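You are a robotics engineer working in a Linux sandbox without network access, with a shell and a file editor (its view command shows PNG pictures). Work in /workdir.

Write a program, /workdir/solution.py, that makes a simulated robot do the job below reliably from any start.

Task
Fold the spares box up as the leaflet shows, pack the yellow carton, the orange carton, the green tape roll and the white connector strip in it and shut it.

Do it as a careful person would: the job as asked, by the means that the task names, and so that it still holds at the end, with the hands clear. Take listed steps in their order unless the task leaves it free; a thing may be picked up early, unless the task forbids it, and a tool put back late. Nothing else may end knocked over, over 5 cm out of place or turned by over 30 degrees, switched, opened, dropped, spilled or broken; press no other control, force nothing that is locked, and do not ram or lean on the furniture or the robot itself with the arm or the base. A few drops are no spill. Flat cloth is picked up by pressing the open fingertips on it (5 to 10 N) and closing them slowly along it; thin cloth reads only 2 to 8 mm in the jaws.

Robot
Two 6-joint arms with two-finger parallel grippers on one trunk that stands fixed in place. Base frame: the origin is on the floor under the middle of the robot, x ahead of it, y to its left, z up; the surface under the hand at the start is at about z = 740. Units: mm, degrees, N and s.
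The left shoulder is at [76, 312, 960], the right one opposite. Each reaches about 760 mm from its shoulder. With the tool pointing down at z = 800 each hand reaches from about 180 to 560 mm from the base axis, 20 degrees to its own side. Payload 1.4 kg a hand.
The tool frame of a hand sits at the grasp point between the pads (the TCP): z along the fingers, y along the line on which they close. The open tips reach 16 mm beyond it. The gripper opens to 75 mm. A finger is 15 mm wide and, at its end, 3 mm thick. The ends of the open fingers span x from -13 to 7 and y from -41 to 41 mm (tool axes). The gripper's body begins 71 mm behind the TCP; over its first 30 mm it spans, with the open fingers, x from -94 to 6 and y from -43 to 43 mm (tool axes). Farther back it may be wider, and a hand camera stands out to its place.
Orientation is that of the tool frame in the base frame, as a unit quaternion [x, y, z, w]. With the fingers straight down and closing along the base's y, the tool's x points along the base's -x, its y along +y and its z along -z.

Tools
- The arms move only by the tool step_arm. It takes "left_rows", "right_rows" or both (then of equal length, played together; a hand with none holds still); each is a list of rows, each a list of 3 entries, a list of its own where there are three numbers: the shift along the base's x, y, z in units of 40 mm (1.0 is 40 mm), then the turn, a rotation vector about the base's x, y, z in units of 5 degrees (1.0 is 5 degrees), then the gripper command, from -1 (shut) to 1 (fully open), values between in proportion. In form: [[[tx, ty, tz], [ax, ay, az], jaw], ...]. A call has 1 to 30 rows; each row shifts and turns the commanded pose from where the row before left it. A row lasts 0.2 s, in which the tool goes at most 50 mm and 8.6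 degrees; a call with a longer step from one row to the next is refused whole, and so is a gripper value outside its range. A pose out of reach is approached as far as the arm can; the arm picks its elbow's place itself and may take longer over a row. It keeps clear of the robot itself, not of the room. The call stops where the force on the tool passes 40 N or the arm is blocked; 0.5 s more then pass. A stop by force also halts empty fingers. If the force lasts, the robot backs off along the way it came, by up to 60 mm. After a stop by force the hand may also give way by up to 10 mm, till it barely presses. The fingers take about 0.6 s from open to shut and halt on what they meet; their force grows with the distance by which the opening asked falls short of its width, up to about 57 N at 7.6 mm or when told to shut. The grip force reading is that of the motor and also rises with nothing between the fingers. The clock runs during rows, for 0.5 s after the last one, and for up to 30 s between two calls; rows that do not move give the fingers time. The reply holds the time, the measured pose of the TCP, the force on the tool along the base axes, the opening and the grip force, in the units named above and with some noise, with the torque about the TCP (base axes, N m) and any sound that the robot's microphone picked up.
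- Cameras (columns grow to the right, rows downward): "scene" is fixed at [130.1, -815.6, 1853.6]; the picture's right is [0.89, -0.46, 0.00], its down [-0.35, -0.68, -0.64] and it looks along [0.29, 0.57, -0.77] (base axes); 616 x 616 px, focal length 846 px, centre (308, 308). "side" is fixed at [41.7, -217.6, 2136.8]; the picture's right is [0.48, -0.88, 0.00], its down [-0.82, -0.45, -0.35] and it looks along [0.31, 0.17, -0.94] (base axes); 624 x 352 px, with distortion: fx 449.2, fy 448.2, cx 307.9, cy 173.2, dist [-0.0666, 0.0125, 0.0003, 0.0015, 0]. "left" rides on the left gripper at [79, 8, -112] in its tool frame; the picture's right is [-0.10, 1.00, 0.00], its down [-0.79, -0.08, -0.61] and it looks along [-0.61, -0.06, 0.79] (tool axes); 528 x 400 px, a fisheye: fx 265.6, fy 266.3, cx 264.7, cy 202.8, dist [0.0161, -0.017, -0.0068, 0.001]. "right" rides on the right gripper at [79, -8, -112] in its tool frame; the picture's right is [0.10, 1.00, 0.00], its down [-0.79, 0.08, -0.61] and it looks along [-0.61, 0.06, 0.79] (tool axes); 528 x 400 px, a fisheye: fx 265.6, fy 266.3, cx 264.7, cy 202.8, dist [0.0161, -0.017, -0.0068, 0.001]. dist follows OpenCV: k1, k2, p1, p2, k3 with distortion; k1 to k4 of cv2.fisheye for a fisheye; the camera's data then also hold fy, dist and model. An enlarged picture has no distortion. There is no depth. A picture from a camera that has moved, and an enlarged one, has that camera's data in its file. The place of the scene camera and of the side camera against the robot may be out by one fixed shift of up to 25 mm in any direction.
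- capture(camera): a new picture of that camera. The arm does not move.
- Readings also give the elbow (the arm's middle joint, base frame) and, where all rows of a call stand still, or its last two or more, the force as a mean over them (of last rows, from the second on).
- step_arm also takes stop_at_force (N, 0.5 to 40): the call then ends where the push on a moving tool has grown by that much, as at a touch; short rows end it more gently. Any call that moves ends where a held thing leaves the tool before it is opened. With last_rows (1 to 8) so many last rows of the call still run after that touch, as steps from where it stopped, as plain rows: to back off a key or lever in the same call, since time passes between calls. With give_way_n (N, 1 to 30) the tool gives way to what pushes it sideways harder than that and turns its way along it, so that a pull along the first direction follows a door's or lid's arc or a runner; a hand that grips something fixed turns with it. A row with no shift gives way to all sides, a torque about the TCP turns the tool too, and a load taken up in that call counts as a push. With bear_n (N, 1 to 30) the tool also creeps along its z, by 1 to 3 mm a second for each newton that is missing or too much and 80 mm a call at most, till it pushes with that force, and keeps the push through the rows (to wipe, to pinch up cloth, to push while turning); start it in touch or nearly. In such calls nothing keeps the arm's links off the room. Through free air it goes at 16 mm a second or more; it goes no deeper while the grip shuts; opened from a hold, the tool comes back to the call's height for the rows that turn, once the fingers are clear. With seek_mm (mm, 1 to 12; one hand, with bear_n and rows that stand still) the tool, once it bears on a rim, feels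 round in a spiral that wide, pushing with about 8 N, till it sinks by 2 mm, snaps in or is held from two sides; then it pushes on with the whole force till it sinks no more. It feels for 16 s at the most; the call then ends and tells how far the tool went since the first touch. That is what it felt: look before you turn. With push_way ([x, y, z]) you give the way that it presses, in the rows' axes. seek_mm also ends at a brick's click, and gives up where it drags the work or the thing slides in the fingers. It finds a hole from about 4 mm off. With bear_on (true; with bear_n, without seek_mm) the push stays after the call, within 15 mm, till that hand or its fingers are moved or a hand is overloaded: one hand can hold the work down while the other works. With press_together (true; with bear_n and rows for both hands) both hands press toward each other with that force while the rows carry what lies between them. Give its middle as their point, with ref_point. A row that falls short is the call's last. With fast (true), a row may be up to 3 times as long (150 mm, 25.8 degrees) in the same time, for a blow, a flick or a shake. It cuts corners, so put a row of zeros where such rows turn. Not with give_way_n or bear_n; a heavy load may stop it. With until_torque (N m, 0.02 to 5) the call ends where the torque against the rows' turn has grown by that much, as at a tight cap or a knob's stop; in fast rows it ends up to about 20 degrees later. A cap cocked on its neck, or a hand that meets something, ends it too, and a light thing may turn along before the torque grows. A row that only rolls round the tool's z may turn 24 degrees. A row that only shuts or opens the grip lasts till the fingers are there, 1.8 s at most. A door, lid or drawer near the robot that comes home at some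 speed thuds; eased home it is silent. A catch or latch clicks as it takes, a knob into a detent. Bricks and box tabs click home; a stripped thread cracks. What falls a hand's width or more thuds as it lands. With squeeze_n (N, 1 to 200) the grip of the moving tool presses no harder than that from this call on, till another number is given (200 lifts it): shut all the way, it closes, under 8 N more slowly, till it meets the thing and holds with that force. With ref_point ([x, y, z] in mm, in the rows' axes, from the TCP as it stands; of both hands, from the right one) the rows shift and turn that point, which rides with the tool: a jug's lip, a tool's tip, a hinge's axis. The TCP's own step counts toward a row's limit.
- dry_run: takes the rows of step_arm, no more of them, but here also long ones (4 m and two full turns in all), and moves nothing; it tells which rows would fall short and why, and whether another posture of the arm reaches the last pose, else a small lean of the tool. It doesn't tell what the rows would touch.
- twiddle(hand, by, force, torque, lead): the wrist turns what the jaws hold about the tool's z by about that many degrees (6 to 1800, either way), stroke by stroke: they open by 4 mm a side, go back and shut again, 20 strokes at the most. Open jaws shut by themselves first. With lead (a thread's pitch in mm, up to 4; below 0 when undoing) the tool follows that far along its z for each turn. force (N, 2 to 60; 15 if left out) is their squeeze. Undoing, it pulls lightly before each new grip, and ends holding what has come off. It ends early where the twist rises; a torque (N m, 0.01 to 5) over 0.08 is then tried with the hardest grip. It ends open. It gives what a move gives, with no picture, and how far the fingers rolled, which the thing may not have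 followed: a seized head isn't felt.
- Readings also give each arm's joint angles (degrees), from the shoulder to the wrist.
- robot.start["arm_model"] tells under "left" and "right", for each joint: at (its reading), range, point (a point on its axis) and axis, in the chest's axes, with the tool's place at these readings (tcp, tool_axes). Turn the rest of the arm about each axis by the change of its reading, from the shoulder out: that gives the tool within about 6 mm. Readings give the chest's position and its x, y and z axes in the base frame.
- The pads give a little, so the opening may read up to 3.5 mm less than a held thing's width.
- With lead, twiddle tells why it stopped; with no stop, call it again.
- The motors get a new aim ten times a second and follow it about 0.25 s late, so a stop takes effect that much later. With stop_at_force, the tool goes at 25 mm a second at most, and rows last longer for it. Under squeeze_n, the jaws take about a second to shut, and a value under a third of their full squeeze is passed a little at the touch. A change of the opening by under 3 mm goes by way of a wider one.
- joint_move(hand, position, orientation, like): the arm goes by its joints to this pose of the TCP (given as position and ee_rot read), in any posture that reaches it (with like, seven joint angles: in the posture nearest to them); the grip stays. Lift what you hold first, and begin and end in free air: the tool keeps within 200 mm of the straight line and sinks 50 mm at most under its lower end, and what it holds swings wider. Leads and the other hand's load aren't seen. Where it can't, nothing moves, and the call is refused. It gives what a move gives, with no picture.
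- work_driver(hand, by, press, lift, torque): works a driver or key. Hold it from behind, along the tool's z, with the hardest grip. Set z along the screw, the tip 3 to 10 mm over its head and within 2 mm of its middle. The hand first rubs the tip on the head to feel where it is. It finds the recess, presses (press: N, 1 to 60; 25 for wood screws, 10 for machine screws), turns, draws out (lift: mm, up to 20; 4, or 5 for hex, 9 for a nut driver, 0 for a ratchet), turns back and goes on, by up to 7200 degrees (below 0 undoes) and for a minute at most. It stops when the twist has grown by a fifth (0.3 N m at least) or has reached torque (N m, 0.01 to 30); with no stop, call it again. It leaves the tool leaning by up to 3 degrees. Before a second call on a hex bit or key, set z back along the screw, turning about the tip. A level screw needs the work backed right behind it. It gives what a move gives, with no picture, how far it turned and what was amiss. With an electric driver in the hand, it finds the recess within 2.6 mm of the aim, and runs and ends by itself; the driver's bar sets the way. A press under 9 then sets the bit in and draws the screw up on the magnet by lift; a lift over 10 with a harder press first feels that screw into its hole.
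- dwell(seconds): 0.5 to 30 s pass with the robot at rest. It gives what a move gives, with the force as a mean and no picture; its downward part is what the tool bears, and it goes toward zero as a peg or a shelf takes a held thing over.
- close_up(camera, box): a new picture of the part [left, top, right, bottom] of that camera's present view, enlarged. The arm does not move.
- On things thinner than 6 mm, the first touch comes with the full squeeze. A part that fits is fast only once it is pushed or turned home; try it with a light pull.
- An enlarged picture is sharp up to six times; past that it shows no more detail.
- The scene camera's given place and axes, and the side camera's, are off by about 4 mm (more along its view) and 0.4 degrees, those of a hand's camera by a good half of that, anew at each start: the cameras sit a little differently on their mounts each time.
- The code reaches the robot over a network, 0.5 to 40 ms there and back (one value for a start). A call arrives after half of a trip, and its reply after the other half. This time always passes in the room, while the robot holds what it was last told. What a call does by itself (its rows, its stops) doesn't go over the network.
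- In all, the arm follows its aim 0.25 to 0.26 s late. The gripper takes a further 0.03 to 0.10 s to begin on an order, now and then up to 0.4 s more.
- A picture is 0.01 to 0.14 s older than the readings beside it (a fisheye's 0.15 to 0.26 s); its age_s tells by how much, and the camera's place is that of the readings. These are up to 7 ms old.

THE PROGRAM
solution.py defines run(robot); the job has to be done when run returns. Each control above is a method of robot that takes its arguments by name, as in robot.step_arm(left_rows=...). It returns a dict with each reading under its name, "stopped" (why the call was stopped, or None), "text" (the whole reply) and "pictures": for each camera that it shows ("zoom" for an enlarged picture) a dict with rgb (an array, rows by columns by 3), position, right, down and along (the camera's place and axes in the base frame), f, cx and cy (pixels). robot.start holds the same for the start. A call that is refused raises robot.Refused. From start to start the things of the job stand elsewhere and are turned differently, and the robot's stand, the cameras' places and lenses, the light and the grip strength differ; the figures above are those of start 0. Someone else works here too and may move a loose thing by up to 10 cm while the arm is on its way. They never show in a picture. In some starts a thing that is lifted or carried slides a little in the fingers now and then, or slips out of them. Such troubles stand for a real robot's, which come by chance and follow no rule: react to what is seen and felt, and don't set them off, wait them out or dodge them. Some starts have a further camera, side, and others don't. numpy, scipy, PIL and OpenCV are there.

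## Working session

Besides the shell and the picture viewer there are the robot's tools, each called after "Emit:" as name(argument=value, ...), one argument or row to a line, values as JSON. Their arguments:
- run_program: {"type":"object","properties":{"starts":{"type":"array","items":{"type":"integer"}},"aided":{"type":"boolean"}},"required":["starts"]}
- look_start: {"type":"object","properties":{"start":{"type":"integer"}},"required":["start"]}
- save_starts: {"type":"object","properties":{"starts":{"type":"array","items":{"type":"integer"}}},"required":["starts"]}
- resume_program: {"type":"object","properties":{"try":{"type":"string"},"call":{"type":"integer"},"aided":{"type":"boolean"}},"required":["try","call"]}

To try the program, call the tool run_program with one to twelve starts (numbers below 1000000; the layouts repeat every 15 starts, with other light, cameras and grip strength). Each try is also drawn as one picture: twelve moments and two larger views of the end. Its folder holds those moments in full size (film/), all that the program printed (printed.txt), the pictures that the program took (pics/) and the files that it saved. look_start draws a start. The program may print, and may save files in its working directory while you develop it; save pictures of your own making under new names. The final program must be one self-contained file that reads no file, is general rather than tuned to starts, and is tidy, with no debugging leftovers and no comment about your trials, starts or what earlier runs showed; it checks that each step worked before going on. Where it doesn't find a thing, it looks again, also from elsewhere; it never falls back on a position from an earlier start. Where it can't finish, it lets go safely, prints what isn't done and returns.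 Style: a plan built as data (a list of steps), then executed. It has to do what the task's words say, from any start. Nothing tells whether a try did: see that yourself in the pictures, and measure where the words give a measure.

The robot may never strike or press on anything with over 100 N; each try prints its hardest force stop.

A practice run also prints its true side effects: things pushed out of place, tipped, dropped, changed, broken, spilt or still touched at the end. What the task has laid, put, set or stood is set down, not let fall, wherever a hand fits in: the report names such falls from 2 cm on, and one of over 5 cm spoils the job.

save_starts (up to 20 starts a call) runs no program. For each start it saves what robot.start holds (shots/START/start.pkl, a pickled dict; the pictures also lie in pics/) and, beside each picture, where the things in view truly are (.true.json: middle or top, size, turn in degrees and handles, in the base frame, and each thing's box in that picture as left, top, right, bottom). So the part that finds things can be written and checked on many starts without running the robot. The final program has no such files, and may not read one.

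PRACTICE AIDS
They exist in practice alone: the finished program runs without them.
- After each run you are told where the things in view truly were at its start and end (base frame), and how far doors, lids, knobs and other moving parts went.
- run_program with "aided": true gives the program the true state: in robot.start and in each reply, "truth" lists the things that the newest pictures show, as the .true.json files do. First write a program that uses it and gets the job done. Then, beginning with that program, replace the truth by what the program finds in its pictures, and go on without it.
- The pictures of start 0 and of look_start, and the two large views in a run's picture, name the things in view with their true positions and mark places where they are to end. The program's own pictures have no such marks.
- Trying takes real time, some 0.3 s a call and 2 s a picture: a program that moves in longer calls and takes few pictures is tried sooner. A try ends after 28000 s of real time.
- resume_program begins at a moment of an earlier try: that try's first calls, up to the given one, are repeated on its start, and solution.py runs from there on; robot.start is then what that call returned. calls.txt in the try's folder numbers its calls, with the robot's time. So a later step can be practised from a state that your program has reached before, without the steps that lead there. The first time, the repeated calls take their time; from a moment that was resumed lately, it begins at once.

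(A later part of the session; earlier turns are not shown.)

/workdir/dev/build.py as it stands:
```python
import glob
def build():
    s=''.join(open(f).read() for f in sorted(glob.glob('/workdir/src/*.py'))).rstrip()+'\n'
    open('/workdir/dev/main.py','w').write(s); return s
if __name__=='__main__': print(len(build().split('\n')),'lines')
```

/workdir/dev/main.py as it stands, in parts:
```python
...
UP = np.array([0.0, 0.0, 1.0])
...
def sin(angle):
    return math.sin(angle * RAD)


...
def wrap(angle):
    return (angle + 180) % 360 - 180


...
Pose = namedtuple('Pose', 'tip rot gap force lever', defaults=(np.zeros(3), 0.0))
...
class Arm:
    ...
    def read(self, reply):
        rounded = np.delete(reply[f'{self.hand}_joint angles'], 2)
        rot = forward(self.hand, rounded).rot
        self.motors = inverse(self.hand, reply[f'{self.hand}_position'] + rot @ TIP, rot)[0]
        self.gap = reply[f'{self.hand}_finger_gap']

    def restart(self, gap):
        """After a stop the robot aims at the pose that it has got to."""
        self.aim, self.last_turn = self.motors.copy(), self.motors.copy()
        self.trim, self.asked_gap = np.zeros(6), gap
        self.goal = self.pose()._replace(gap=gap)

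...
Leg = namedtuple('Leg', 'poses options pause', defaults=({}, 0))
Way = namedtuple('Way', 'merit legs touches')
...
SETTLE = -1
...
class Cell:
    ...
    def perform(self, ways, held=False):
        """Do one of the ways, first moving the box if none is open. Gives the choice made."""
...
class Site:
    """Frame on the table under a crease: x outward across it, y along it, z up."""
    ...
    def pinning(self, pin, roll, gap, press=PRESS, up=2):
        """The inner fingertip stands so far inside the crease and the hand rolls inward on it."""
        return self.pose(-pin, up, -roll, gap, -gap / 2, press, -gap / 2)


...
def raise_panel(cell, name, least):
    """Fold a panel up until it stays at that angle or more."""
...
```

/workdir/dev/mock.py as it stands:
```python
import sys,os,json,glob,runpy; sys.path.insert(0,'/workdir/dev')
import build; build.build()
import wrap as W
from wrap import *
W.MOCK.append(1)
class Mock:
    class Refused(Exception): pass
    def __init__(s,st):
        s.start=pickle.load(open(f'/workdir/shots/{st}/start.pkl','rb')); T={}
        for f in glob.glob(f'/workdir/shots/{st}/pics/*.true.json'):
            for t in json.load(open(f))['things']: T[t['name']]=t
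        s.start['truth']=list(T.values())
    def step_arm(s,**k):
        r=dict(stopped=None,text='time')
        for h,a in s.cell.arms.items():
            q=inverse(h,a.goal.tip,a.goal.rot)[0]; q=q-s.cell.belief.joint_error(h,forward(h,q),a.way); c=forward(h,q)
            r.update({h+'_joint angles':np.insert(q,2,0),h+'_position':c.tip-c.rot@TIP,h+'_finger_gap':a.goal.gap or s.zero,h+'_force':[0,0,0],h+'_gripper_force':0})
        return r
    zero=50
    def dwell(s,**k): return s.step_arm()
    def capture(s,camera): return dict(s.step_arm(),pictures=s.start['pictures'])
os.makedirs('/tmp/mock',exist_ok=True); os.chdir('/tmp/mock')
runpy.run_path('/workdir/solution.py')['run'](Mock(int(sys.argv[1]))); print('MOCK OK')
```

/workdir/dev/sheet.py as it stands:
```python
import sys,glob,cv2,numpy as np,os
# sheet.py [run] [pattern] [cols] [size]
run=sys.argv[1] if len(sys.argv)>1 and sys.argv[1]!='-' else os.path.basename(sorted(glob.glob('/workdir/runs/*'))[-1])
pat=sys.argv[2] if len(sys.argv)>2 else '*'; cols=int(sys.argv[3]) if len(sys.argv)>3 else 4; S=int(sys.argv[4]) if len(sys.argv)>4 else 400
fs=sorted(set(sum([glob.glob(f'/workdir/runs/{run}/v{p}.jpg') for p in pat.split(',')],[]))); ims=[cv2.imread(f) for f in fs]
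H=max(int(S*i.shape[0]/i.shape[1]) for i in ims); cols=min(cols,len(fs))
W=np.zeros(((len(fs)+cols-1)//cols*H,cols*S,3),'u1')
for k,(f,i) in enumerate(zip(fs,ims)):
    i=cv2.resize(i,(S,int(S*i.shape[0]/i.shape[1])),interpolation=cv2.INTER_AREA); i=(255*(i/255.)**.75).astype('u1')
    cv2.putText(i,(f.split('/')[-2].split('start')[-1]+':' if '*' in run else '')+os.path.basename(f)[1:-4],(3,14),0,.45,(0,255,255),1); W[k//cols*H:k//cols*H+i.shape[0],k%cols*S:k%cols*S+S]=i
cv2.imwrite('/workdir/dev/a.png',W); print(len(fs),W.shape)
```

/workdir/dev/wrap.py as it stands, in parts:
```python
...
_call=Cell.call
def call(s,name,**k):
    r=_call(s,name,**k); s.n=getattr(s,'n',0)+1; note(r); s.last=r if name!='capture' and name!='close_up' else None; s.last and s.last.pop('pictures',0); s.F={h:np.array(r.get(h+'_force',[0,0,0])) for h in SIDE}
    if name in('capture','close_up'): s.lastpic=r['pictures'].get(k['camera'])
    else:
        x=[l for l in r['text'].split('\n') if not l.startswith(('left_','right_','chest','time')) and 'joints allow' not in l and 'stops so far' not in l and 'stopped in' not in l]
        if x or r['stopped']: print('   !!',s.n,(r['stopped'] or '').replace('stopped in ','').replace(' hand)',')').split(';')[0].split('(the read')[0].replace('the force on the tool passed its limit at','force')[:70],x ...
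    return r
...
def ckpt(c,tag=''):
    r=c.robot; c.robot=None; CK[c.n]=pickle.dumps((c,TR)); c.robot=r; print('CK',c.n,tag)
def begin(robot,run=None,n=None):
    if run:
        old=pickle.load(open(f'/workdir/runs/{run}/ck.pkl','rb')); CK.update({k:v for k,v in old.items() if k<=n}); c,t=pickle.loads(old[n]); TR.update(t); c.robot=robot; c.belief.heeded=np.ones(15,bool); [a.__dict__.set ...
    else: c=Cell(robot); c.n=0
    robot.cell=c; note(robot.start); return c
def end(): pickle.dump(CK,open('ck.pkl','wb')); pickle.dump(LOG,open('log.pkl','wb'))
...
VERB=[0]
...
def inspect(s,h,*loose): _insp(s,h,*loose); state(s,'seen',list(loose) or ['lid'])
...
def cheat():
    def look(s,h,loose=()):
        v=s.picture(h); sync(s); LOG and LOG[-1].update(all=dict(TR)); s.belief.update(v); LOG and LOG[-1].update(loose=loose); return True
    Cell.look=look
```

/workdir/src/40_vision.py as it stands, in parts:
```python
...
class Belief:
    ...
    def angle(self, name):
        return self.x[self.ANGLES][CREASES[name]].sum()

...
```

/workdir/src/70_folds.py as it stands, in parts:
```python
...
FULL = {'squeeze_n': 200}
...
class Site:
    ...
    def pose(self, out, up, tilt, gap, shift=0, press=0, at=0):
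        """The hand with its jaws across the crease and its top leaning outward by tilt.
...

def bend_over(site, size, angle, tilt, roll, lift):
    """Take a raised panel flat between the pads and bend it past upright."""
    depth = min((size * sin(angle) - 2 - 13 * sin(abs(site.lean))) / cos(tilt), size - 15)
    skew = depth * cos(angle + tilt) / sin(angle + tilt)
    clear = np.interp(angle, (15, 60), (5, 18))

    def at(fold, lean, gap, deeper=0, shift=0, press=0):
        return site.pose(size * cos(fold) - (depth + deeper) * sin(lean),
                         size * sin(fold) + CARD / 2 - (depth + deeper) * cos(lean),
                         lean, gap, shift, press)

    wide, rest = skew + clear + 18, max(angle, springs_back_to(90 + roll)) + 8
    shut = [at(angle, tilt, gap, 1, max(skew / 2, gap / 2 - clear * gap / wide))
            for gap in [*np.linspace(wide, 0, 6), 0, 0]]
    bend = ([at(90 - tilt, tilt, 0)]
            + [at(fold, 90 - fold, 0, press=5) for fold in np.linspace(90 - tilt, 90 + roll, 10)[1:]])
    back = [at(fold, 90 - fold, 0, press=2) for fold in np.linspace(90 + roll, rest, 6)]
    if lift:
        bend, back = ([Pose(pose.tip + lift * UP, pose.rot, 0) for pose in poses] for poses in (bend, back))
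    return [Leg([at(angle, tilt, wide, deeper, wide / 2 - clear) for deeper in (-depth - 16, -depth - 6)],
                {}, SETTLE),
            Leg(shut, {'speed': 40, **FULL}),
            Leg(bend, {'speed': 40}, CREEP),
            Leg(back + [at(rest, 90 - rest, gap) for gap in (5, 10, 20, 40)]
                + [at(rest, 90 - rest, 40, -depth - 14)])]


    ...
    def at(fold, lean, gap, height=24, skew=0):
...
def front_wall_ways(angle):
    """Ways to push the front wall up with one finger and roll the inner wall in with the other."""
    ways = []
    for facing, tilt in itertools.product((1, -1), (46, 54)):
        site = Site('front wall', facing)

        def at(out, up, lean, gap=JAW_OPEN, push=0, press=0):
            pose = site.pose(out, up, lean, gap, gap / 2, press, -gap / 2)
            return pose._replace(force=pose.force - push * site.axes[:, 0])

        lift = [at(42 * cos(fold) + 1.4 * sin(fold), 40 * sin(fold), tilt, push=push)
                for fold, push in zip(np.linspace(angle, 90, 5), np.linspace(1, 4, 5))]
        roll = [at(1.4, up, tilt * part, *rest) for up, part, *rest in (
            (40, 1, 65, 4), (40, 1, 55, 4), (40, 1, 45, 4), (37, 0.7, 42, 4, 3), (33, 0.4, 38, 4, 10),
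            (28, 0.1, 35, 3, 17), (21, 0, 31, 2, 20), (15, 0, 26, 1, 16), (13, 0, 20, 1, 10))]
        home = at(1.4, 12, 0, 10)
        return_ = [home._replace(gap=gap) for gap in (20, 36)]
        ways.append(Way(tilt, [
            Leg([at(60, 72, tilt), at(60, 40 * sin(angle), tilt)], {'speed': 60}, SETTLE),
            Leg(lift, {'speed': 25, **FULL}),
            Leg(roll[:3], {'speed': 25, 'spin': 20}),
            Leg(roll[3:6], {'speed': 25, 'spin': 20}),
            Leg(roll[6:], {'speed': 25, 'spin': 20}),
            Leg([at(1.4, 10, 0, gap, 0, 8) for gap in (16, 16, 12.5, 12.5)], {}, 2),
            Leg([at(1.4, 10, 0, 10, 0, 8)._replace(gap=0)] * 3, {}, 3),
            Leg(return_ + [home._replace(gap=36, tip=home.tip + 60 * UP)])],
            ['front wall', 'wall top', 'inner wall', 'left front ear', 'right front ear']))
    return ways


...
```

Emit:
resume_program(
  try="051_start14",
  call=162,
  aided=true,
)

```text
start 14: the program crashed; ended at 702 s after 128 calls; force stops 0; side effects: none; picture: runs/057_start14/film.png
truly, at the start (base frame, mm): spares box middle [443.0, -263.0, 741.0], turned -14.0 degrees; yellow carton middle [357.0, 113.0, 749.0], turned 131.0 degrees; spares box inside top [443.0, -261.0, 743.0], turned -14.0 degrees; orange carton middle [723.0, 91.0, 749.0], turned -16.0 degrees; green tape roll middle [465.0, 114.0, 749.0], turned 155.0 degrees; white connector strip middle [542.0, 188.0, 748.0], turned -163.0 degrees; brass thumb nut middle [355.0, 515.0, 747.0], turned -90.0 degrees; spares box left side middle [335.0, -236.0, 741.0], turned to 0.0 degrees (shut 90.0, open 0.0); rusty burr middle [355.0, 425.0, 755.0], turned -90.0 degrees; ring burr middle [355.0, 590.0, 752.0],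 turned -90.0 degrees; coffee grinder middle [495.0, 515.0, 808.0], turned -90.0 degrees; spares box left back ear middle [361.0, -134.0, 741.0], turned to 0.0 degrees (shut 90.0, open 0.0); spares box back wall middle [468.0, -160.0, 741.0], turned to -0.0 degrees (shut 90.0, open 0.0); spares box left front ear middle [309.0, -341.0, 741.0], turned to -0.0 degrees (shut 90.0, open 0.0); spares box front wall middle [417.0, -366.0, 741.0], turned to -0.0 degrees (shut 90.0, open 0.0); new burr middle [400.0, 355.0, 755.0], turned -90.0 degrees
truly, at the end (base frame, mm): spares box middle [455.0, -350.0, 742.0], turned -5.0 degrees; yellow carton middle [357.0, 113.0, 749.0], turned 131.0 degrees; spares box inside top [456.0, -348.0, 743.0], turned -5.0 degrees; orange carton middle [723.0, 91.0, 749.0], turned -16.0 degrees; green tape roll middle [465.0, 114.0, 749.0], turned 155.0 degrees; white connector strip middle [542.0, 188.0, 748.0], turned -163.0 degrees; spares box left front ear middle [385.0, -426.0, 771.0], turned to 82.6 degrees (shut 90.0, open 0.0); spares box inner wall middle [443.0, -497.0, 762.0], turned to 59.3 degrees (shut 90.0, open 0.0); spares box right front ear middle [510.0, -437.0, 770.0], turned to 82.3 degrees (shut 90.0, open 0.0); spares box front wall middle [446.0, -455.0, 742.0], turned to 0.0 degrees (shut 90.0, open 0.0); spares box wall top middle [444.0, -482.0, 742.0], turned to 0.4 degrees (shut 90.0, open 0.0); spares box left side middle [364.0, -342.0, 765.0], turned to 77.2 degrees (shut 90.0, open 0.0); spares box right side middle [546.0, -357.0, 765.0], turned to 79.9 degrees (shut 90.0, open 0.0); spares box left back ear middle [397.0, -263.0, 771.0], turned to 82.7 degrees (shut 90.0, open 0.0); spares box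 right back ear middle [527.0, -272.0, 770.0], turned to 78.9 degrees (shut 90.0, open 0.0); rusty burr middle [355.0, 425.0, 755.0], turned -90.0 degrees
truly, parts that move: spares box left side turns from 90 (shut) to 0 (open) degrees: 0 at the start, 0 to 77.4 on the way, 77.2 at the end; spares box left back ear turns from 90 (shut) to 0 (open) degrees: 0 at the start, 0 to 83.4 on the way, 82.7 at the end; spares box back wall turns from 90 (shut) to 0 (open) degrees: -0 at the start, -1.3 to 0.8 on the way, -0 at the end; spares box left front ear turns from 90 (shut) to 0 (open) degrees: -0 at the start, -0 to 83.3 on the way, 82.6 at the end; spares box front wall turns from 90 (shut) to 0 (open) degrees: -0 at the start, -1.1 to 6.8 on the way, 0 at the end; spares box lid turns from 90 (shut) to 0 (open) degrees: 1 at the start, 0.9 to 1 on the way, 0.9 at the end; spares box lid flap turns from 90 (shut) to 0 (open) degrees: 0.5 at the start, 0.5 to 0.5 on the way, 0.5 at the end; spares box right back ear turns from 90 (shut) to 0 (open) degrees: 79.6 at the start, 78.9 to 79.6 on the way, 78.9 at the end
180   r g48(2,-2,-3) iw0 wt0 fw-0 ls77 rs80 | g38(3,4,-2) iw35 wt8 fw-0 ls77 rs87 | g59(2,-2,-1) iw13 wt-1 fw0 ls77 rs80
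182 seen 459,-269,-11 /457,-267,-11 t0 iw=11/13 [150. 184.]
192   r g5(-2,1,7) iw20 wt0 fw-0 ls77 rs80 | g2(0,2,-3) iw125 wt10 fw7 ls77 rs80 | g40(2,0,-2) iw71 wt0 fw0 ls77 rs80
194 seen 457,-285,-11 /455,-284,-11 t0 iw=71/71 [158. 202.]
CK 194 
208   r g59(-1,-5,-2) fw-0 wt0 iw60 ls77 rs80 | g43(2,2,-9) fw0 wt1 iw60 ls77 rs80 | g70(1,-1,-1) fw0 wt1 iw60 ls77 rs80
210 seen 453,-298,-11 /453,-298,-10 t0 fw=0/0 [193. 244.]
224   r g58(1,-4,-2) fw-0 wt1 iw59 ls77 rs80 | g44(2,1,-9) fw0 wt1 iw59 ls77 rs80 | g70(1,-1,-2) fw0 wt1 iw59 ls77 rs80
226 seen 455,-310,-10 /454,-310,-9 t0 fw=0/0 [184. 231.]
240   r g59(0,-3,-2) fw-0 wt0 iw59 ls77 rs80 | g44(2,2,-9) fw0 wt1 iw59 ls77 rs80 | g70(2,-1,-1) fw0 wt1 iw59 ls77 rs80
242 seen 455,-322,-9 /454,-322,-8 t0 fw=0/0 [184. 232.]
256   r g59(7,-1,-2) fw-0 wt0 iw59 ls77 rs80 | g44(5,2,-9) fw0 wt0 iw59 ls77 rs80 | g71(1,-1,-3) fw0 wt0 iw59 ls77 rs80
258 seen 455,-332,-8 /454,-332,-7 t0 fw=0/0 [178. 225.]
272   r g59(3,-1,-2) fw-0 wt0 iw59 ls77 rs80 | g44(2,2,-9) fw0 wt0 iw59 ls77 rs80 | g70(2,-1,-1) fw0 wt0 iw59 ls77 rs80
274 seen 456,-340,-7 /455,-341,-6 t0 fw=0/0 [176. 223.]
288   r g58(2,-2,-3) fw-0 wt-0 iw59 ls77 rs80 | g44(1,1,-9) fw0 wt0 iw59 ls77 rs80 | g70(2,-1,-2) fw0 wt0 iw59 ls77 rs80
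290 seen 457,-349,-6 /455,-350,-5 t0 fw=0/0 [176. 223.]
Traceback (most recent call last):
  File "solution.py", line 9, in run
    raise_panel(c,'front wall',40); ckpt(c)
    ~~~~~~~~~~~^^^^^^^^^^^^^^^^^^^
  File "/workdir/dev/main.py", line 1186, in raise_panel
    raise Failed(f'the {name} does not stay up')
main.Failed: the front wall does not stay up
```

```bash
cd /workdir && python3 - <<'E'
p='src/70_folds.py'; s=open(p).read()
s=s.replace("def bend_over(site, size, angle, tilt, roll, lift):","def bend_over(site, size, angle, tilt, roll):")
s=s.replace("""    if lift:
        bend, back = ([Pose(pose.tip + lift * UP, pose.rot, 0) for pose in poses] for poses in (bend, back))
""","")
s=s.replace("size, angle, tilt, roll,\n                                 14 * (name == 'inner wall'))","size, angle, tilt, roll)")
a=s.index("            (28, 0.1, 35, 3, 17)"); b=s.index("            ['front wall', 'wall top'")
s=s[:a]+'''            (28, 0.1, 34, 3, 17), (21, 0, 30, 2, 22), (12, 0, 26, 1, 22), (5, 0, 22, 1, 22), (3, 0, 18, 1, 20))]
        home = at(1.4, 5, 0, 10)
        return_ = [home._replace(gap=gap) for gap in (0, 20, 36)]
        ways.append(Way(tilt, [
            Leg([at(60, 72, tilt), at(60, 40 * sin(angle), tilt)], {'speed': 60}, SETTLE),
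            Leg(lift + roll[:6], {'speed': 25, 'spin': 20, **FULL}),
            Leg(roll[6:], {'speed': 25, 'spin': 20}),
            Leg([at(1.4, 3, 0, gap, 0, 18) for gap in (14, 14, 10.5, 10.5)], {}, 1),
            Leg([at(1.4, 3, 0, 10, 0, 15)._replace(gap=0)] * 3, {}, 1),
            *[Leg([at(1.4, 3, -r, 10, 0, 15)._replace(gap=0)] * 3, {}, 1) for r in (8, 16, 24)],
            Leg(return_ + [home._replace(gap=36, tip=home.tip + 70 * UP)])],
'''+s[b:]
open(p,'w').write(s)
E
cat > solution.py <<'E'
import sys
sys.path.insert(0,'/workdir/dev')
from wrap import *
def run(robot):
  c=begin(robot,'055_start14',281); B=c.belief; cheat()
  try:
    VERB[0]=130
    c.perform(front_wall_ways(min(55,B.angle('front wall'))),True); print(c.clicks)
    c.inspect('right'); ckpt(c)
  finally: end()
E
python3 dev/mock.py 14 | tail -1
```

```text
MOCK OK
```

Emit:
resume_program(
  try="055_start14",
  call=281,
  aided=true,
)

```text
start 14: the program ran to its end; ended at 737 s after 34 calls; force stops 1, the hardest at 40 N; side effects: none; picture: runs/058_start14/film.png
truly, at the start (base frame, mm): spares box middle [443.0, -263.0, 741.0], turned -14.0 degrees; yellow carton middle [357.0, 113.0, 749.0], turned 131.0 degrees; spares box inside top [443.0, -261.0, 743.0], turned -14.0 degrees; orange carton middle [723.0, 91.0, 749.0], turned -16.0 degrees; green tape roll middle [465.0, 114.0, 749.0], turned 155.0 degrees; white connector strip middle [542.0, 188.0, 748.0], turned -163.0 degrees; brass thumb nut middle [355.0, 515.0, 747.0], turned -90.0 degrees; spares box left side middle [335.0, -236.0, 741.0], turned to 0.0 degrees (shut 90.0, open 0.0); rusty burr middle [355.0, 425.0, 755.0], turned -90.0 degrees; ring burr middle [355.0,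 590.0, 752.0], turned -90.0 degrees; coffee grinder middle [495.0, 515.0, 808.0], turned -90.0 degrees; spares box left back ear middle [361.0, -134.0, 741.0], turned to 0.0 degrees (shut 90.0, open 0.0); spares box back wall middle [468.0, -160.0, 741.0], turned to -0.0 degrees (shut 90.0, open 0.0); spares box left front ear middle [309.0, -341.0, 741.0], turned to -0.0 degrees (shut 90.0, open 0.0); spares box front wall middle [417.0, -366.0, 741.0], turned to -0.0 degrees (shut 90.0, open 0.0); new burr middle [400.0, 355.0, 755.0], turned -90.0 degrees
truly, at the end (base frame, mm): spares box middle [473.0, -294.0, 742.0], turned -15.0 degrees; yellow carton middle [357.0, 113.0, 749.0], turned 131.0 degrees; spares box inside top [473.0, -292.0, 743.0], turned -15.0 degrees; orange carton middle [723.0, 91.0, 749.0], turned -16.0 degrees; green tape roll middle [465.0, 114.0, 749.0], turned 155.0 degrees; white connector strip middle [542.0, 188.0, 748.0], turned -163.0 degrees; spares box lid flap middle [551.0, -2.0, 743.0], turned to 3.6 degrees (shut 90.0, open 0.0); spares box lid middle [526.0, -95.0, 741.0], turned to 0.1 degrees (shut 90.0, open 0.0); spares box left lid wing middle [430.0, -66.0, 742.0], turned to 0.2 degrees (shut 90.0, open 0.0); spares box right lid wing middle [624.0, -118.0, 742.0], turned to 0.4 degrees (shut 90.0, open 0.0); spares box left back ear middle [433.0, -198.0, 769.0], turned to 82.1 degrees (shut 90.0, open 0.0); spares box left side middle [386.0, -271.0, 765.0], turned to 82.0 degrees (shut 90.0, open 0.0); spares box right back ear middle [556.0, -230.0, 769.0], turned to 78.3 degrees (shut 90.0, open 0.0); spares box inner wall middle [450.0, -380.0, 793.0], turned to 82.4 degrees (shut 90.0, open 0.0); spares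 box right side middle [559.0, -317.0, 765.0], turned to 82.3 degrees (shut 90.0, open 0.0); spares box back wall middle [500.0, -192.0, 742.0], turned to -0.1 degrees (shut 90.0, open 0.0)
truly, parts that move: spares box left side turns from 90 (shut) to 0 (open) degrees: 0 at the start, 0 to 87.9 on the way, 82 at the end; spares box left back ear turns from 90 (shut) to 0 (open) degrees: 0 at the start, 0 to 82.4 on the way, 82.1 at the end; spares box back wall turns from 90 (shut) to 0 (open) degrees: -0 at the start, -0.1 to 1.6 on the way, -0.1 at the end; spares box left front ear turns from 90 (shut) to 0 (open) degrees: -0 at the start, -0 to 96.7 on the way, 89.3 at the end; spares box front wall turns from 90 (shut) to 0 (open) degrees: -0 at the start, -0 to 91.5 on the way, 87.5 at the end; spares box inner wall turns from 90 (shut) to 0 (open) degrees: 86.7 at the start, 82 to 122.4 on the way, 82.4 at the end; spares box wall top turns from 90 (shut) to 0 (open) degrees: 1.3 at the start, 0.2 to 59 on the way, 29.8 at the end; spares box right front ear turns from 90 (shut) to 0 (open) degrees: 83.1 at the start, 83.1 to 96.5 on the way, 89.3 at the end
   !! 289 row 29 (right): the held thing left the tool 
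   !! 294 row 2 (right): force 40 N  
   !! 295 row 7 (right): the held thing left the tool 
313   r g37(-2,3,-6) fw91 wt28 iw102 lfe92 rfe92 ls83 | g20(-8,2,12) fw89 wt44 iw115 lfe90 rfe90 ls86 | g11(-6,-4,-4) fw90 wt55 iw121 lfe90 rfe90 ls88 | g8(-5,-4,-4) fw91 wt57 iw122 lfe90 rfe90 ls88 | g9(-1,1,-4) fw91 wt59 iw121 lfe90 rfe90 ls88 | g10(2,21,-3) fw91 wt59 iw120 lfe90 rfe90 ls88 | g10(7,37,1) fw91 wt59 iw120 lfe90 rfe90 ls88 | g35(0,-4,-7) fw88 wt30 iw112 lfe89 rfe89 ls87 rs87
0
315 seen 473,-296,-16 /473,-294,-15 t0 l=0/0 [212. 244.]
CK 315
```

```bash
cd /workdir && cat > solution.py <<'E'
import sys
sys.path.insert(0,'/workdir/dev')
from wrap import *
def run(robot):
  c=begin(robot,'051_start14',162); B=c.belief; cheat()
  try:
    VERB[0]=1; ways=[]
    for facing in (1,-1):
        site=Site('wall top',facing,14*facing); L=50; p=11; span=L+p
        beyond=lambda out,up,tilt,gap=75,press=0: site.pose(L+out,up,tilt,gap,gap/2,press)
        slide=[beyond(o,-1,2.5,g,13) for o,g in ((4,75),(0,71.5),(-3,68),(-4,64.5))]
        legs=[Leg([beyond(8,16,4),beyond(8,4,4)],{},SETTLE),Leg([beyond(8,-1,3.5),beyond(8,-1,2.5,press=13)]+slide+[site.pinning(p+3,0,64.5,22)],{'speed':12,**FULL}),
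              Leg([site.pinning(p,1,span-2,22)._replace(gap=span-6)]*3,{'squeeze_n':12})]
        for r0,r in ((1,8),(8,15),(15,22),(22,29),(29,36)): legs.append(Leg([site.pinning(p,x,span-2-x/8,22)._replace(gap=span-6-4*(r>20)) for x in np.linspace(r0,r,4)[1:]],{},6*(r==36)))
        legs.append(Leg([site.pinning(p,30,g,6) for g in (58,62,66,72)]+[site.pinning(p,20,72,0,45)]))
        ways.append(Way(0,legs,['wall top','inner wall','left front ear','right front ear']))
    c.perform(ways); c.inspect('right','wall top'); ckpt(c)
  finally: end()
E
python3 dev/mock.py 14 | tail -1
```

```text
MOCK OK
```

Emit:
resume_program(
  try="051_start14",
  call=162,
  aided=true,
)

```text
start 14: the program ran to its end; ended at 501 s after 24 calls; force stops 0; side effects: none; picture: runs/059_start14/film.png
truly, at the start (base frame, mm): spares box middle [443.0, -263.0, 741.0], turned -14.0 degrees; yellow carton middle [357.0, 113.0, 749.0], turned 131.0 degrees; spares box inside top [443.0, -261.0, 743.0], turned -14.0 degrees; orange carton middle [723.0, 91.0, 749.0], turned -16.0 degrees; green tape roll middle [465.0, 114.0, 749.0], turned 155.0 degrees; white connector strip middle [542.0, 188.0, 748.0], turned -163.0 degrees; brass thumb nut middle [355.0, 515.0, 747.0], turned -90.0 degrees; spares box left side middle [335.0, -236.0, 741.0], turned to 0.0 degrees (shut 90.0, open 0.0); rusty burr middle [355.0, 425.0, 755.0], turned -90.0 degrees; ring burr middle [355.0, 590.0, 752.0], turned -90.0 degrees; coffee grinder middle [495.0, 515.0, 808.0], turned -90.0 degrees; spares box left back ear middle [361.0, -134.0, 741.0], turned to 0.0 degrees (shut 90.0, open 0.0); spares box back wall middle [468.0, -160.0, 741.0], turned to -0.0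 degrees (shut 90.0, open 0.0); spares box left front ear middle [309.0, -341.0, 741.0], turned to -0.0 degrees (shut 90.0, open 0.0); spares box front wall middle [417.0, -366.0, 741.0], turned to -0.0 degrees (shut 90.0, open 0.0); new burr middle [400.0, 355.0, 755.0], turned -90.0 degrees
truly, at the end (base frame, mm): spares box middle [466.0, -268.0, 742.0], turned -13.0 degrees; yellow carton middle [357.0, 113.0, 749.0], turned 131.0 degrees; spares box inside top [466.0, -267.0, 743.0], turned -13.0 degrees; orange carton middle [723.0, 91.0, 749.0], turned -16.0 degrees; green tape roll middle [465.0, 114.0, 749.0], turned 155.0 degrees; white connector strip middle [542.0, 188.0, 748.0], turned -163.0 degrees; spares box inner wall middle [429.0, -424.0, 742.0], turned to 0.5 degrees (shut 90.0, open 0.0); spares box wall top middle [435.0, -398.0, 742.0], turned to 1.4 degrees (shut 90.0, open 0.0); spares box left front ear middle [385.0, -333.0, 771.0], turned to 83.1 degrees (shut 90.0, open 0.0); spares box front wall middle [442.0, -371.0, 742.0], turned to -0.0 degrees (shut 90.0, open 0.0); spares box right front ear middle [507.0, -362.0, 770.0], turned to 83.1 degrees (shut 90.0, open 0.0); spares box left side middle [377.0, -247.0, 765.0], turned to 77.3 degrees (shut 90.0, open 0.0); spares box right side middle [554.0, -289.0, 765.0], turned to 80.3 degrees (shut 90.0, open 0.0); rusty burr middle [355.0, 425.0, 755.0], turned -90.0 degrees; new burr middle [400.0, 355.0, 755.0], turned -90.0 degrees; spares box left back ear middle [421.0, -174.0, 771.0], turned to 83.2 degrees (shut 90.0, open 0.0)
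truly, parts that move: spares box left side turns from 90 (shut) to 0 (open) degrees: 0 at the start, 0 to 77.4 on the way, 77.3 at the end; spares box left back ear turns from 90 (shut) to 0 (open) degrees: 0 at the start, 0 to 83.4 on the way, 83.2 at the end; spares box back wall turns from 90 (shut) to 0 (open) degrees: -0 at the start, -1.3 to -0 on the way, -1.1 at the end; spares box left front ear turns from 90 (shut) to 0 (open) degrees: -0 at the start, -0 to 83.3 on the way, 83.1 at the end; spares box front wall turns from 90 (shut) to 0 (open) degrees: -0 at the start, -0.1 to 0.6 on the way, -0 at the end; spares box lid turns from 90 (shut) to 0 (open) degrees: 1 at the start, 0.8 to 1 on the way, 0.8 at the end; spares box lid flap turns from 90 (shut) to 0 (open) degrees: 0.5 at the start, 0.5 to 0.5 on the way, 0.5 at the end; spares box right back ear turns from 90 (shut) to 0 (open) degrees: 79.6 at the start, 79.4 to 79.6 on the way, 79.4 at the end
184   r g65(-3,-1,-4) wt2 iw2 ls77 rs80 | g62(-3,-3,-3) wt3 iw3 ls77 rs80 | g60(-3,-6,-3) wt2 iw0 ls77 rs80 | g54(2,-3,-4) wt2 iw0 ls77 rs80 | g50(0,-1,-5) wt2 iw0 ls77 rs81 | g50(-5,2,-6) wt1 iw0 ls77 rs92 | g49(-2,7,-6) wt1 iw0 ls77 rs92 | g72(2,-5,-1) wt1 iw0 ls77 rs80
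186 seen 467,-270,-14 /466,-268,-13 t0 wt=1/1 [168. 230.]
CK 186
```

```bash
cd /workdir && cat > solution.py <<'E'
import sys
sys.path.insert(0,'/workdir/dev')
from wrap import *
def run(robot):
  c=begin(robot,'058_start14',315); B=c.belief; cheat()
  try:
    VERB[0]=130; ways=[]
    for facing in (1,-1):
        site=Site('front wall',facing,14*facing)
        at=lambda up,gap,press=0: site.pose(1.4,up,0,gap,gap/2,press,-gap/2)
        def rock(r,k=1): return site.pose(-8.4,36,-r,9+r/4,-4.5-r/8,14,-k*min(r*10,100))._replace(gap=0)
        legs=[Leg([site.pose(8,u,15,48,24) for u in (70,42)],{},SETTLE),
              Leg([at(*x) for x in ((38,36,4),(34,32,10),(32,28,12),(32,24,10),(33,20,6),(34,14,4))]+[rock(0,0)._replace(force=0*UP)]*3,{'speed':25,**FULL})]
        for r0,r in ((0,8),(8,16),(16,24),(24,32)): legs.append(Leg([rock(x) for x in np.linspace(r0,r,4)[1:]],{},1))
        legs.append(Leg([rock(x,0) for x in (20,10,0)]+[at(36,20),at(36,36),at(75,36)]))
        ways.append(Way(0,legs,['front wall','wall top','inner wall','left front ear','right front ear']))
    c.perform(ways); print(c.clicks); c.inspect('right'); ckpt(c)
  finally: end()
E
python3 dev/mock.py 14 | tail -1
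```

```text
MOCK OK
```

Emit:
resume_program(
  try="058_start14",
  call=315,
  aided=true,
)

```text
start 14: the program ran to its end; ended at 774 s after 29 calls; force stops 1, the hardest at 40 N; side effects: none; picture: runs/060_start14/film.png
truly, at the start (base frame, mm): spares box middle [443.0, -263.0, 741.0], turned -14.0 degrees; yellow carton middle [357.0, 113.0, 749.0], turned 131.0 degrees; spares box inside top [443.0, -261.0, 743.0], turned -14.0 degrees; orange carton middle [723.0, 91.0, 749.0], turned -16.0 degrees; green tape roll middle [465.0, 114.0, 749.0], turned 155.0 degrees; white connector strip middle [542.0, 188.0, 748.0], turned -163.0 degrees; brass thumb nut middle [355.0, 515.0, 747.0], turned -90.0 degrees; spares box left side middle [335.0, -236.0, 741.0], turned to 0.0 degrees (shut 90.0, open 0.0); rusty burr middle [355.0, 425.0, 755.0], turned -90.0 degrees; ring burr middle [355.0, 590.0, 752.0], turned -90.0 degrees; coffee grinder middle [495.0, 515.0, 808.0], turned -90.0 degrees; spares box left back ear middle [361.0, -134.0, 741.0], turned to 0.0 degrees (shut 90.0, open 0.0); spares box back wall middle [468.0, -160.0, 741.0], turned to -0.0 degrees (shut 90.0, open 0.0); spares box left front ear middle [309.0, -341.0, 741.0], turned to -0.0 degrees (shut 90.0, open 0.0); spares box front wall middle [417.0, -366.0, 741.0], turned to -0.0 degrees (shut 90.0, open 0.0); new burr middle [400.0, 355.0, 755.0], turned -90.0 degrees
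truly, at the end (base frame, mm): spares box middle [487.0, -249.0, 742.0], turned -15.0 degrees; yellow carton middle [357.0, 113.0, 749.0], turned 131.0 degrees; spares box inside top [488.0, -247.0, 744.0], turned -15.0 degrees; orange carton middle [723.0, 91.0, 749.0], turned -16.0 degrees; green tape roll middle [465.0, 114.0, 749.0], turned 155.0 degrees; white connector strip middle [542.0, 188.0, 748.0], turned -163.0 degrees; spares box inner wall middle [457.0, -365.0, 784.0], turned to 58.0 degrees (shut 90.0, open 0.0); spares box left front ear middle [404.0, -315.0, 771.0], turned to 76.6 degrees (shut 90.0, open 0.0); spares box right front ear middle [527.0, -346.0, 770.0], turned to 79.1 degrees (shut 90.0, open 0.0); spares box front wall middle [461.0, -350.0, 749.0], turned to 19.3 degrees (shut 90.0, open 0.0); spares box wall top middle [455.0, -374.0, 760.0], turned to 38.9 degrees (shut 90.0, open 0.0); spares box left side middle [399.0, -226.0, 766.0], turned to 77.5 degrees (shut 90.0, open 0.0); spares box right side middle [575.0, -272.0, 766.0], turned to 80.2 degrees (shut 90.0, open 0.0); spares box left back ear middle [444.0, -153.0, 772.0], turned to 82.0 degrees (shut 90.0, open 0.0); spares box right back ear middle [571.0, -184.0, 771.0], turned to 78.2 degrees (shut 90.0, open 0.0); spares box back wall middle [514.0, -146.0, 742.0], turned to -1.1 degrees (shut 90.0, open 0.0)
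truly, parts that move: spares box left side turns from 90 (shut) to 0 (open) degrees: 0 at the start, 0 to 87.9 on the way, 77.5 at the end; spares box left back ear turns from 90 (shut) to 0 (open) degrees: 0 at the start, 0 to 82.3 on the way, 82 at the end; spares box back wall turns from 90 (shut) to 0 (open) degrees: -0 at the start, -2.2 to 1.6 on the way, -1.1 at the end; spares box left front ear turns from 90 (shut) to 0 (open) degrees: -0 at the start, -0 to 91.8 on the way, 76.6 at the end; spares box front wall turns from 90 (shut) to 0 (open) degrees: -0 at the start, -0 to 90.6 on the way, 19.3 at the end; spares box lid turns from 90 (shut) to 0 (open) degrees: 0 at the start, -0.3 to 0.1 on the way, 0.1 at the end; spares box lid flap turns from 90 (shut) to 0 (open) degrees: 0.4 at the start, 0.4 to 7.8 on the way, 3.6 at the end; spares box left lid wing turns from 90 (shut) to 0 (open) degrees: 0.2 at the start, 0.2 to 0.2 on the way, 0.2 at the end
   !! 317  ['left hand out of reach, approached as far as the arm can: row 3 (row 3: the arm is stretched; short by 13.0 mm and 1.0 degrees)']
342   r g3(-8,-4,-9) fw27 wt32 iw34 lfe77 ls78 rs80 | g3(-9,-9,-26) fw10 wt59 iw35 lfe77 ls78 rs80 | g3(-9,-9,-26) fw11 wt66 iw36 lfe77 ls78 rs80 | g3(-9,-8,-27) fw12 wt72 iw36 lfe77 ls78 rs80 | g3(-8,-6,-28) fw12 wt79 iw36 lfe77 ls78 rs80 | g35(2,1,1) fw19 wt39 iw58 lfe77 rfe79 ls78 rs80
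0
344 seen 487,-254,-15 /487,-249,-15 t0 l=0/? [219. 281.]
CK 344
```

```bash
cd /workdir && python3 dev/sheet.py - '0*' 5 380
```

```text
9 (760, 1900, 3)
```

View /workdir/dev/a.png

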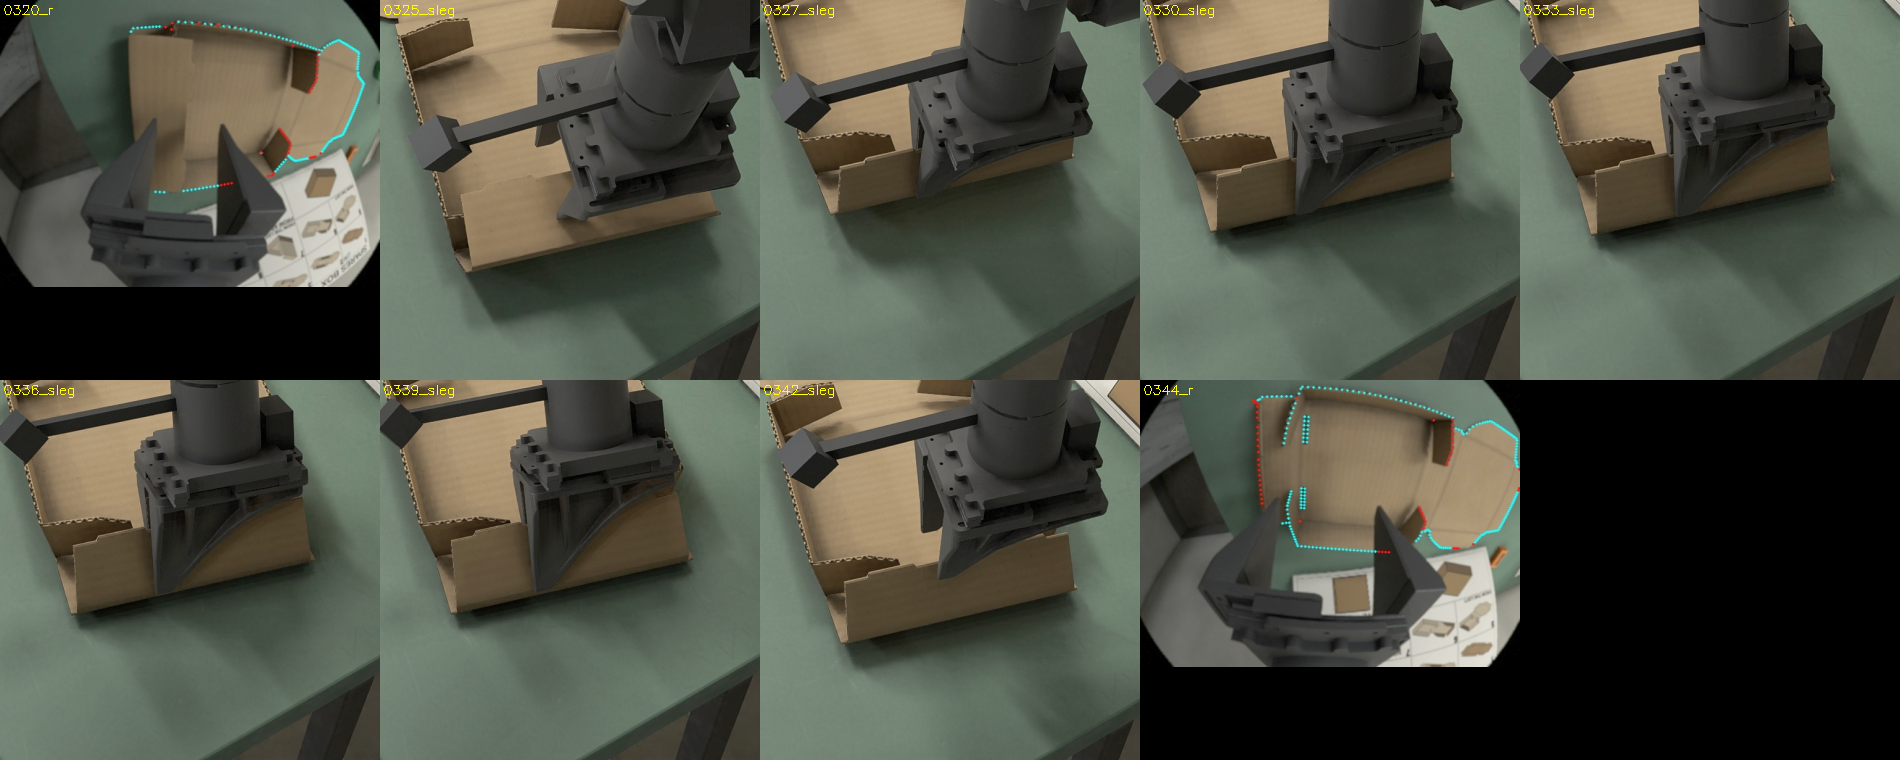

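```bash
cd /workdir && python3 - <<'E'
p='src/70_folds.py'; s=open(p).read()
a=s.index("            (28, 0.1, 34, 3, 17)"); b=s.index("            ['front wall', 'wall top'")
s=s[:a]+'''            (28, 0.1, 34, 3, 17), (21, 0, 30, 2, 20), (18, 0, 26, 1, 18), (20, 0, 22, 1, 12), (26, 0, 18, 1, 8))]

        def rock(roll, lever):
            return site.pose(-8.4, 33, -roll, 9 + roll / 4, -4.5 - roll / 8, min(14, 2 * roll), -lever)._replace(gap=0)

        ways.append(Way(tilt, [
            Leg([at(60, 72, tilt), at(60, 40 * sin(angle), tilt)], {'speed': 60}, SETTLE),
            Leg(lift + roll[:6], {'speed': 25, 'spin': 20, **FULL}),
            Leg(roll[6:], {'speed': 25, 'spin': 20}),
            Leg([at(1.4, 30, 0, gap, 0, 4) for gap in (14, 14, 10.5, 10.5)], {}, 1),
            Leg([rock(0, 0)] * 3, {}, 1),
            *[Leg([rock(r - 4, 100), rock(r, 110)], {}, 1) for r in (8, 16, 24)],
            Leg([rock(10, 0), rock(0, 0), at(1.4, 33, 0, 20), at(10, 33, 0, 36), at(10, 75, 0, 36)])],
'''+s[b:]
open(p,'w').write(s)
p='dev/wrap.py'; s=open(p).read()
s=s.replace("r=_call(s,name,**k); s.n=","F0=getattr(s,'F',None); r=_call(s,name,**k); s.n=").replace("[:70],x or '')","[:70],x or '',*((F0[s.holder],s.F[s.holder]) if s.holder and r['stopped'] else ()))")
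open(p,'w').write(s)
E
cat > solution.py <<'E'
import sys
sys.path.insert(0,'/workdir/dev')
from wrap import *
def run(robot):
  c=begin(robot,'060_start14',344); B=c.belief; cheat(); c.arms['left'].restart(0)
  try:
    VERB[0]=1
    raise_panel(c,'front wall',38); ckpt(c)
    VERB[0]=130
    c.perform(front_wall_ways(min(55,B.angle('front wall'))),True); print(c.clicks)
    c.inspect('right'); ckpt(c)
  finally: end()
E
python3 dev/mock.py 14 | tail -1
```

```text
MOCK OK
```

Emit:
resume_program(
  try="060_start14",
  call=344,
  aided=true,
)

```text
start 14: the program ran to its end; ended at 858 s after 55 calls; force stops 0; side effects: none; picture: runs/061_start14/film.png
truly, at the start (base frame, mm): spares box middle [443.0, -263.0, 741.0], turned -14.0 degrees; yellow carton middle [357.0, 113.0, 749.0], turned 131.0 degrees; spares box inside top [443.0, -261.0, 743.0], turned -14.0 degrees; orange carton middle [723.0, 91.0, 749.0], turned -16.0 degrees; green tape roll middle [465.0, 114.0, 749.0], turned 155.0 degrees; white connector strip middle [542.0, 188.0, 748.0], turned -163.0 degrees; brass thumb nut middle [355.0, 515.0, 747.0], turned -90.0 degrees; spares box left side middle [335.0, -236.0, 741.0], turned to 0.0 degrees (shut 90.0, open 0.0); rusty burr middle [355.0, 425.0, 755.0], turned -90.0 degrees; ring burr middle [355.0, 590.0, 752.0], turned -90.0 degrees; coffee grinder middle [495.0, 515.0, 808.0], turned -90.0 degrees; spares box left back ear middle [361.0, -134.0, 741.0], turned to 0.0 degrees (shut 90.0, open 0.0); spares box back wall middle [468.0, -160.0, 741.0], turned to -0.0 degrees (shut 90.0, open 0.0); spares box left front ear middle [309.0, -341.0, 741.0], turned to -0.0 degrees (shut 90.0, open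 0.0); spares box front wall middle [417.0, -366.0, 741.0], turned to -0.0 degrees (shut 90.0, open 0.0); new burr middle [400.0, 355.0, 755.0], turned -90.0 degrees
truly, at the end (base frame, mm): spares box middle [493.0, -251.0, 741.0], turned -15.0 degrees; yellow carton middle [357.0, 113.0, 749.0], turned 131.0 degrees; spares box inside top [493.0, -249.0, 743.0], turned -15.0 degrees; orange carton middle [723.0, 91.0, 749.0], turned -16.0 degrees; green tape roll middle [465.0, 114.0, 749.0], turned 155.0 degrees; white connector strip middle [542.0, 188.0, 748.0], turned -163.0 degrees; spares box lid middle [546.0, -52.0, 742.0], turned to -0.5 degrees (shut 90.0, open 0.0); spares box lid flap middle [571.0, 41.0, 743.0], turned to 3.6 degrees (shut 90.0, open 0.0); spares box left lid wing middle [450.0, -23.0, 742.0], turned to 0.2 degrees (shut 90.0, open 0.0); spares box right lid wing middle [644.0, -74.0, 742.0], turned to 0.3 degrees (shut 90.0, open 0.0); spares box inner wall middle [470.0, -336.0, 793.0], turned to 70.1 degrees (shut 90.0, open 0.0); spares box left side middle [406.0, -228.0, 765.0], turned to 81.8 degrees (shut 90.0, open 0.0); spares box back wall middle [520.0, -149.0, 742.0], turned to 0.4 degrees (shut 90.0, open 0.0); spares box left back ear middle [453.0, -155.0, 769.0], turned to 81.7 degrees (shut 90.0, open 0.0); spares box left front ear middle [413.0, -314.0, 769.0], turned to 84.0 degrees (shut 90.0, open 0.0); spares box wall top middle [465.0, -358.0, 783.0], turned to 41.0 degrees (shut 90.0, open 0.0)
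truly, parts that move: spares box left side turns from 90 (shut) to 0 (open) degrees: 0 at the start, 0 to 88.2 on the way, 81.8 at the end; spares box left back ear turns from 90 (shut) to 0 (open) degrees: 0 at the start, 0 to 82.1 on the way, 81.7 at the end; spares box back wall turns from 90 (shut) to 0 (open) degrees: -0 at the start, -2.2 to 0.4 on the way, 0.4 at the end; spares box left front ear turns from 90 (shut) to 0 (open) degrees: -0 at the start, -0 to 112.1 on the way, 84 at the end; spares box front wall turns from 90 (shut) to 0 (open) degrees: -0 at the start, -0 to 90.6 on the way, 78.4 at the end; spares box lid flap turns from 90 (shut) to 0 (open) degrees: 3.6 at the start, 3.4 to 4.4 on the way, 3.6 at the end; spares box lid turns from 90 (shut) to 0 (open) degrees: 0.1 at the start, -0.5 to 2.6 on the way, -0.5 at the end; spares box left lid wing turns from 90 (shut) to 0 (open) degrees: 0.2 at the start, 0.2 to 0.2 on the way, 0.2 at the end
359   r g57(3,1,-3) fw25 wt47 iw58 ls78 rs80 | g41(6,8,-8) fw86 wt39 iw53 ls79 rs80 | g70(0,0,-2) fw46 wt40 iw59 ls78 rs80
361 seen 485,-252,-15 /487,-251,-15 t0 fw=46/46 [127. 190.]
CK 361 
   !! 372 row 30 (right): the held thing left the tool  [0 0 0] [ 2.  -0.6  3.3]
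   !! 373 row 7 (right): the held thing left the tool  [ 2.  -0.6  3.3] [ 1.1 -0.7 -0.2]
   !! 374 row 3 (right): the held thing left the tool  [ 1.1 -0.7 -0.2] [-1.5  1.3 -0.3]
   !! 377 row 8 (right): the held thing left the tool  [0 0 0] [-0.1 -0.1 -0.4]
397   r g37(-5,2,-17) fw88 wt43 iw98 lfe89 ls86 rs86 | g18(-6,1,-23) fw90 wt55 iw113 lfe90 ls88 rs88 | g10(-7,-2,-16) fw90 wt60 iw119 lfe90 ls88 rs88 | g8(-7,-3,-11) fw90 wt60 iw120 lfe90 ls88 rs88 | g9(-8,-6,-18) fw90 wt65 iw115 lfe90 ls88 rs88 | g9(-5,-2,-8) fw91 wt66 iw114 lfe90 ls88 rs88 | g10(-2,5,3) fw91 wt67 iw113 lfe90 ls88 rs88 | g36(0,1,0) fw78 wt42 iw74 lfe88 ls86 rs86
0
399 seen 494,-255,-15 /493,-251,-15 t0 l=0/0 [171. 217.]
CK 399
```

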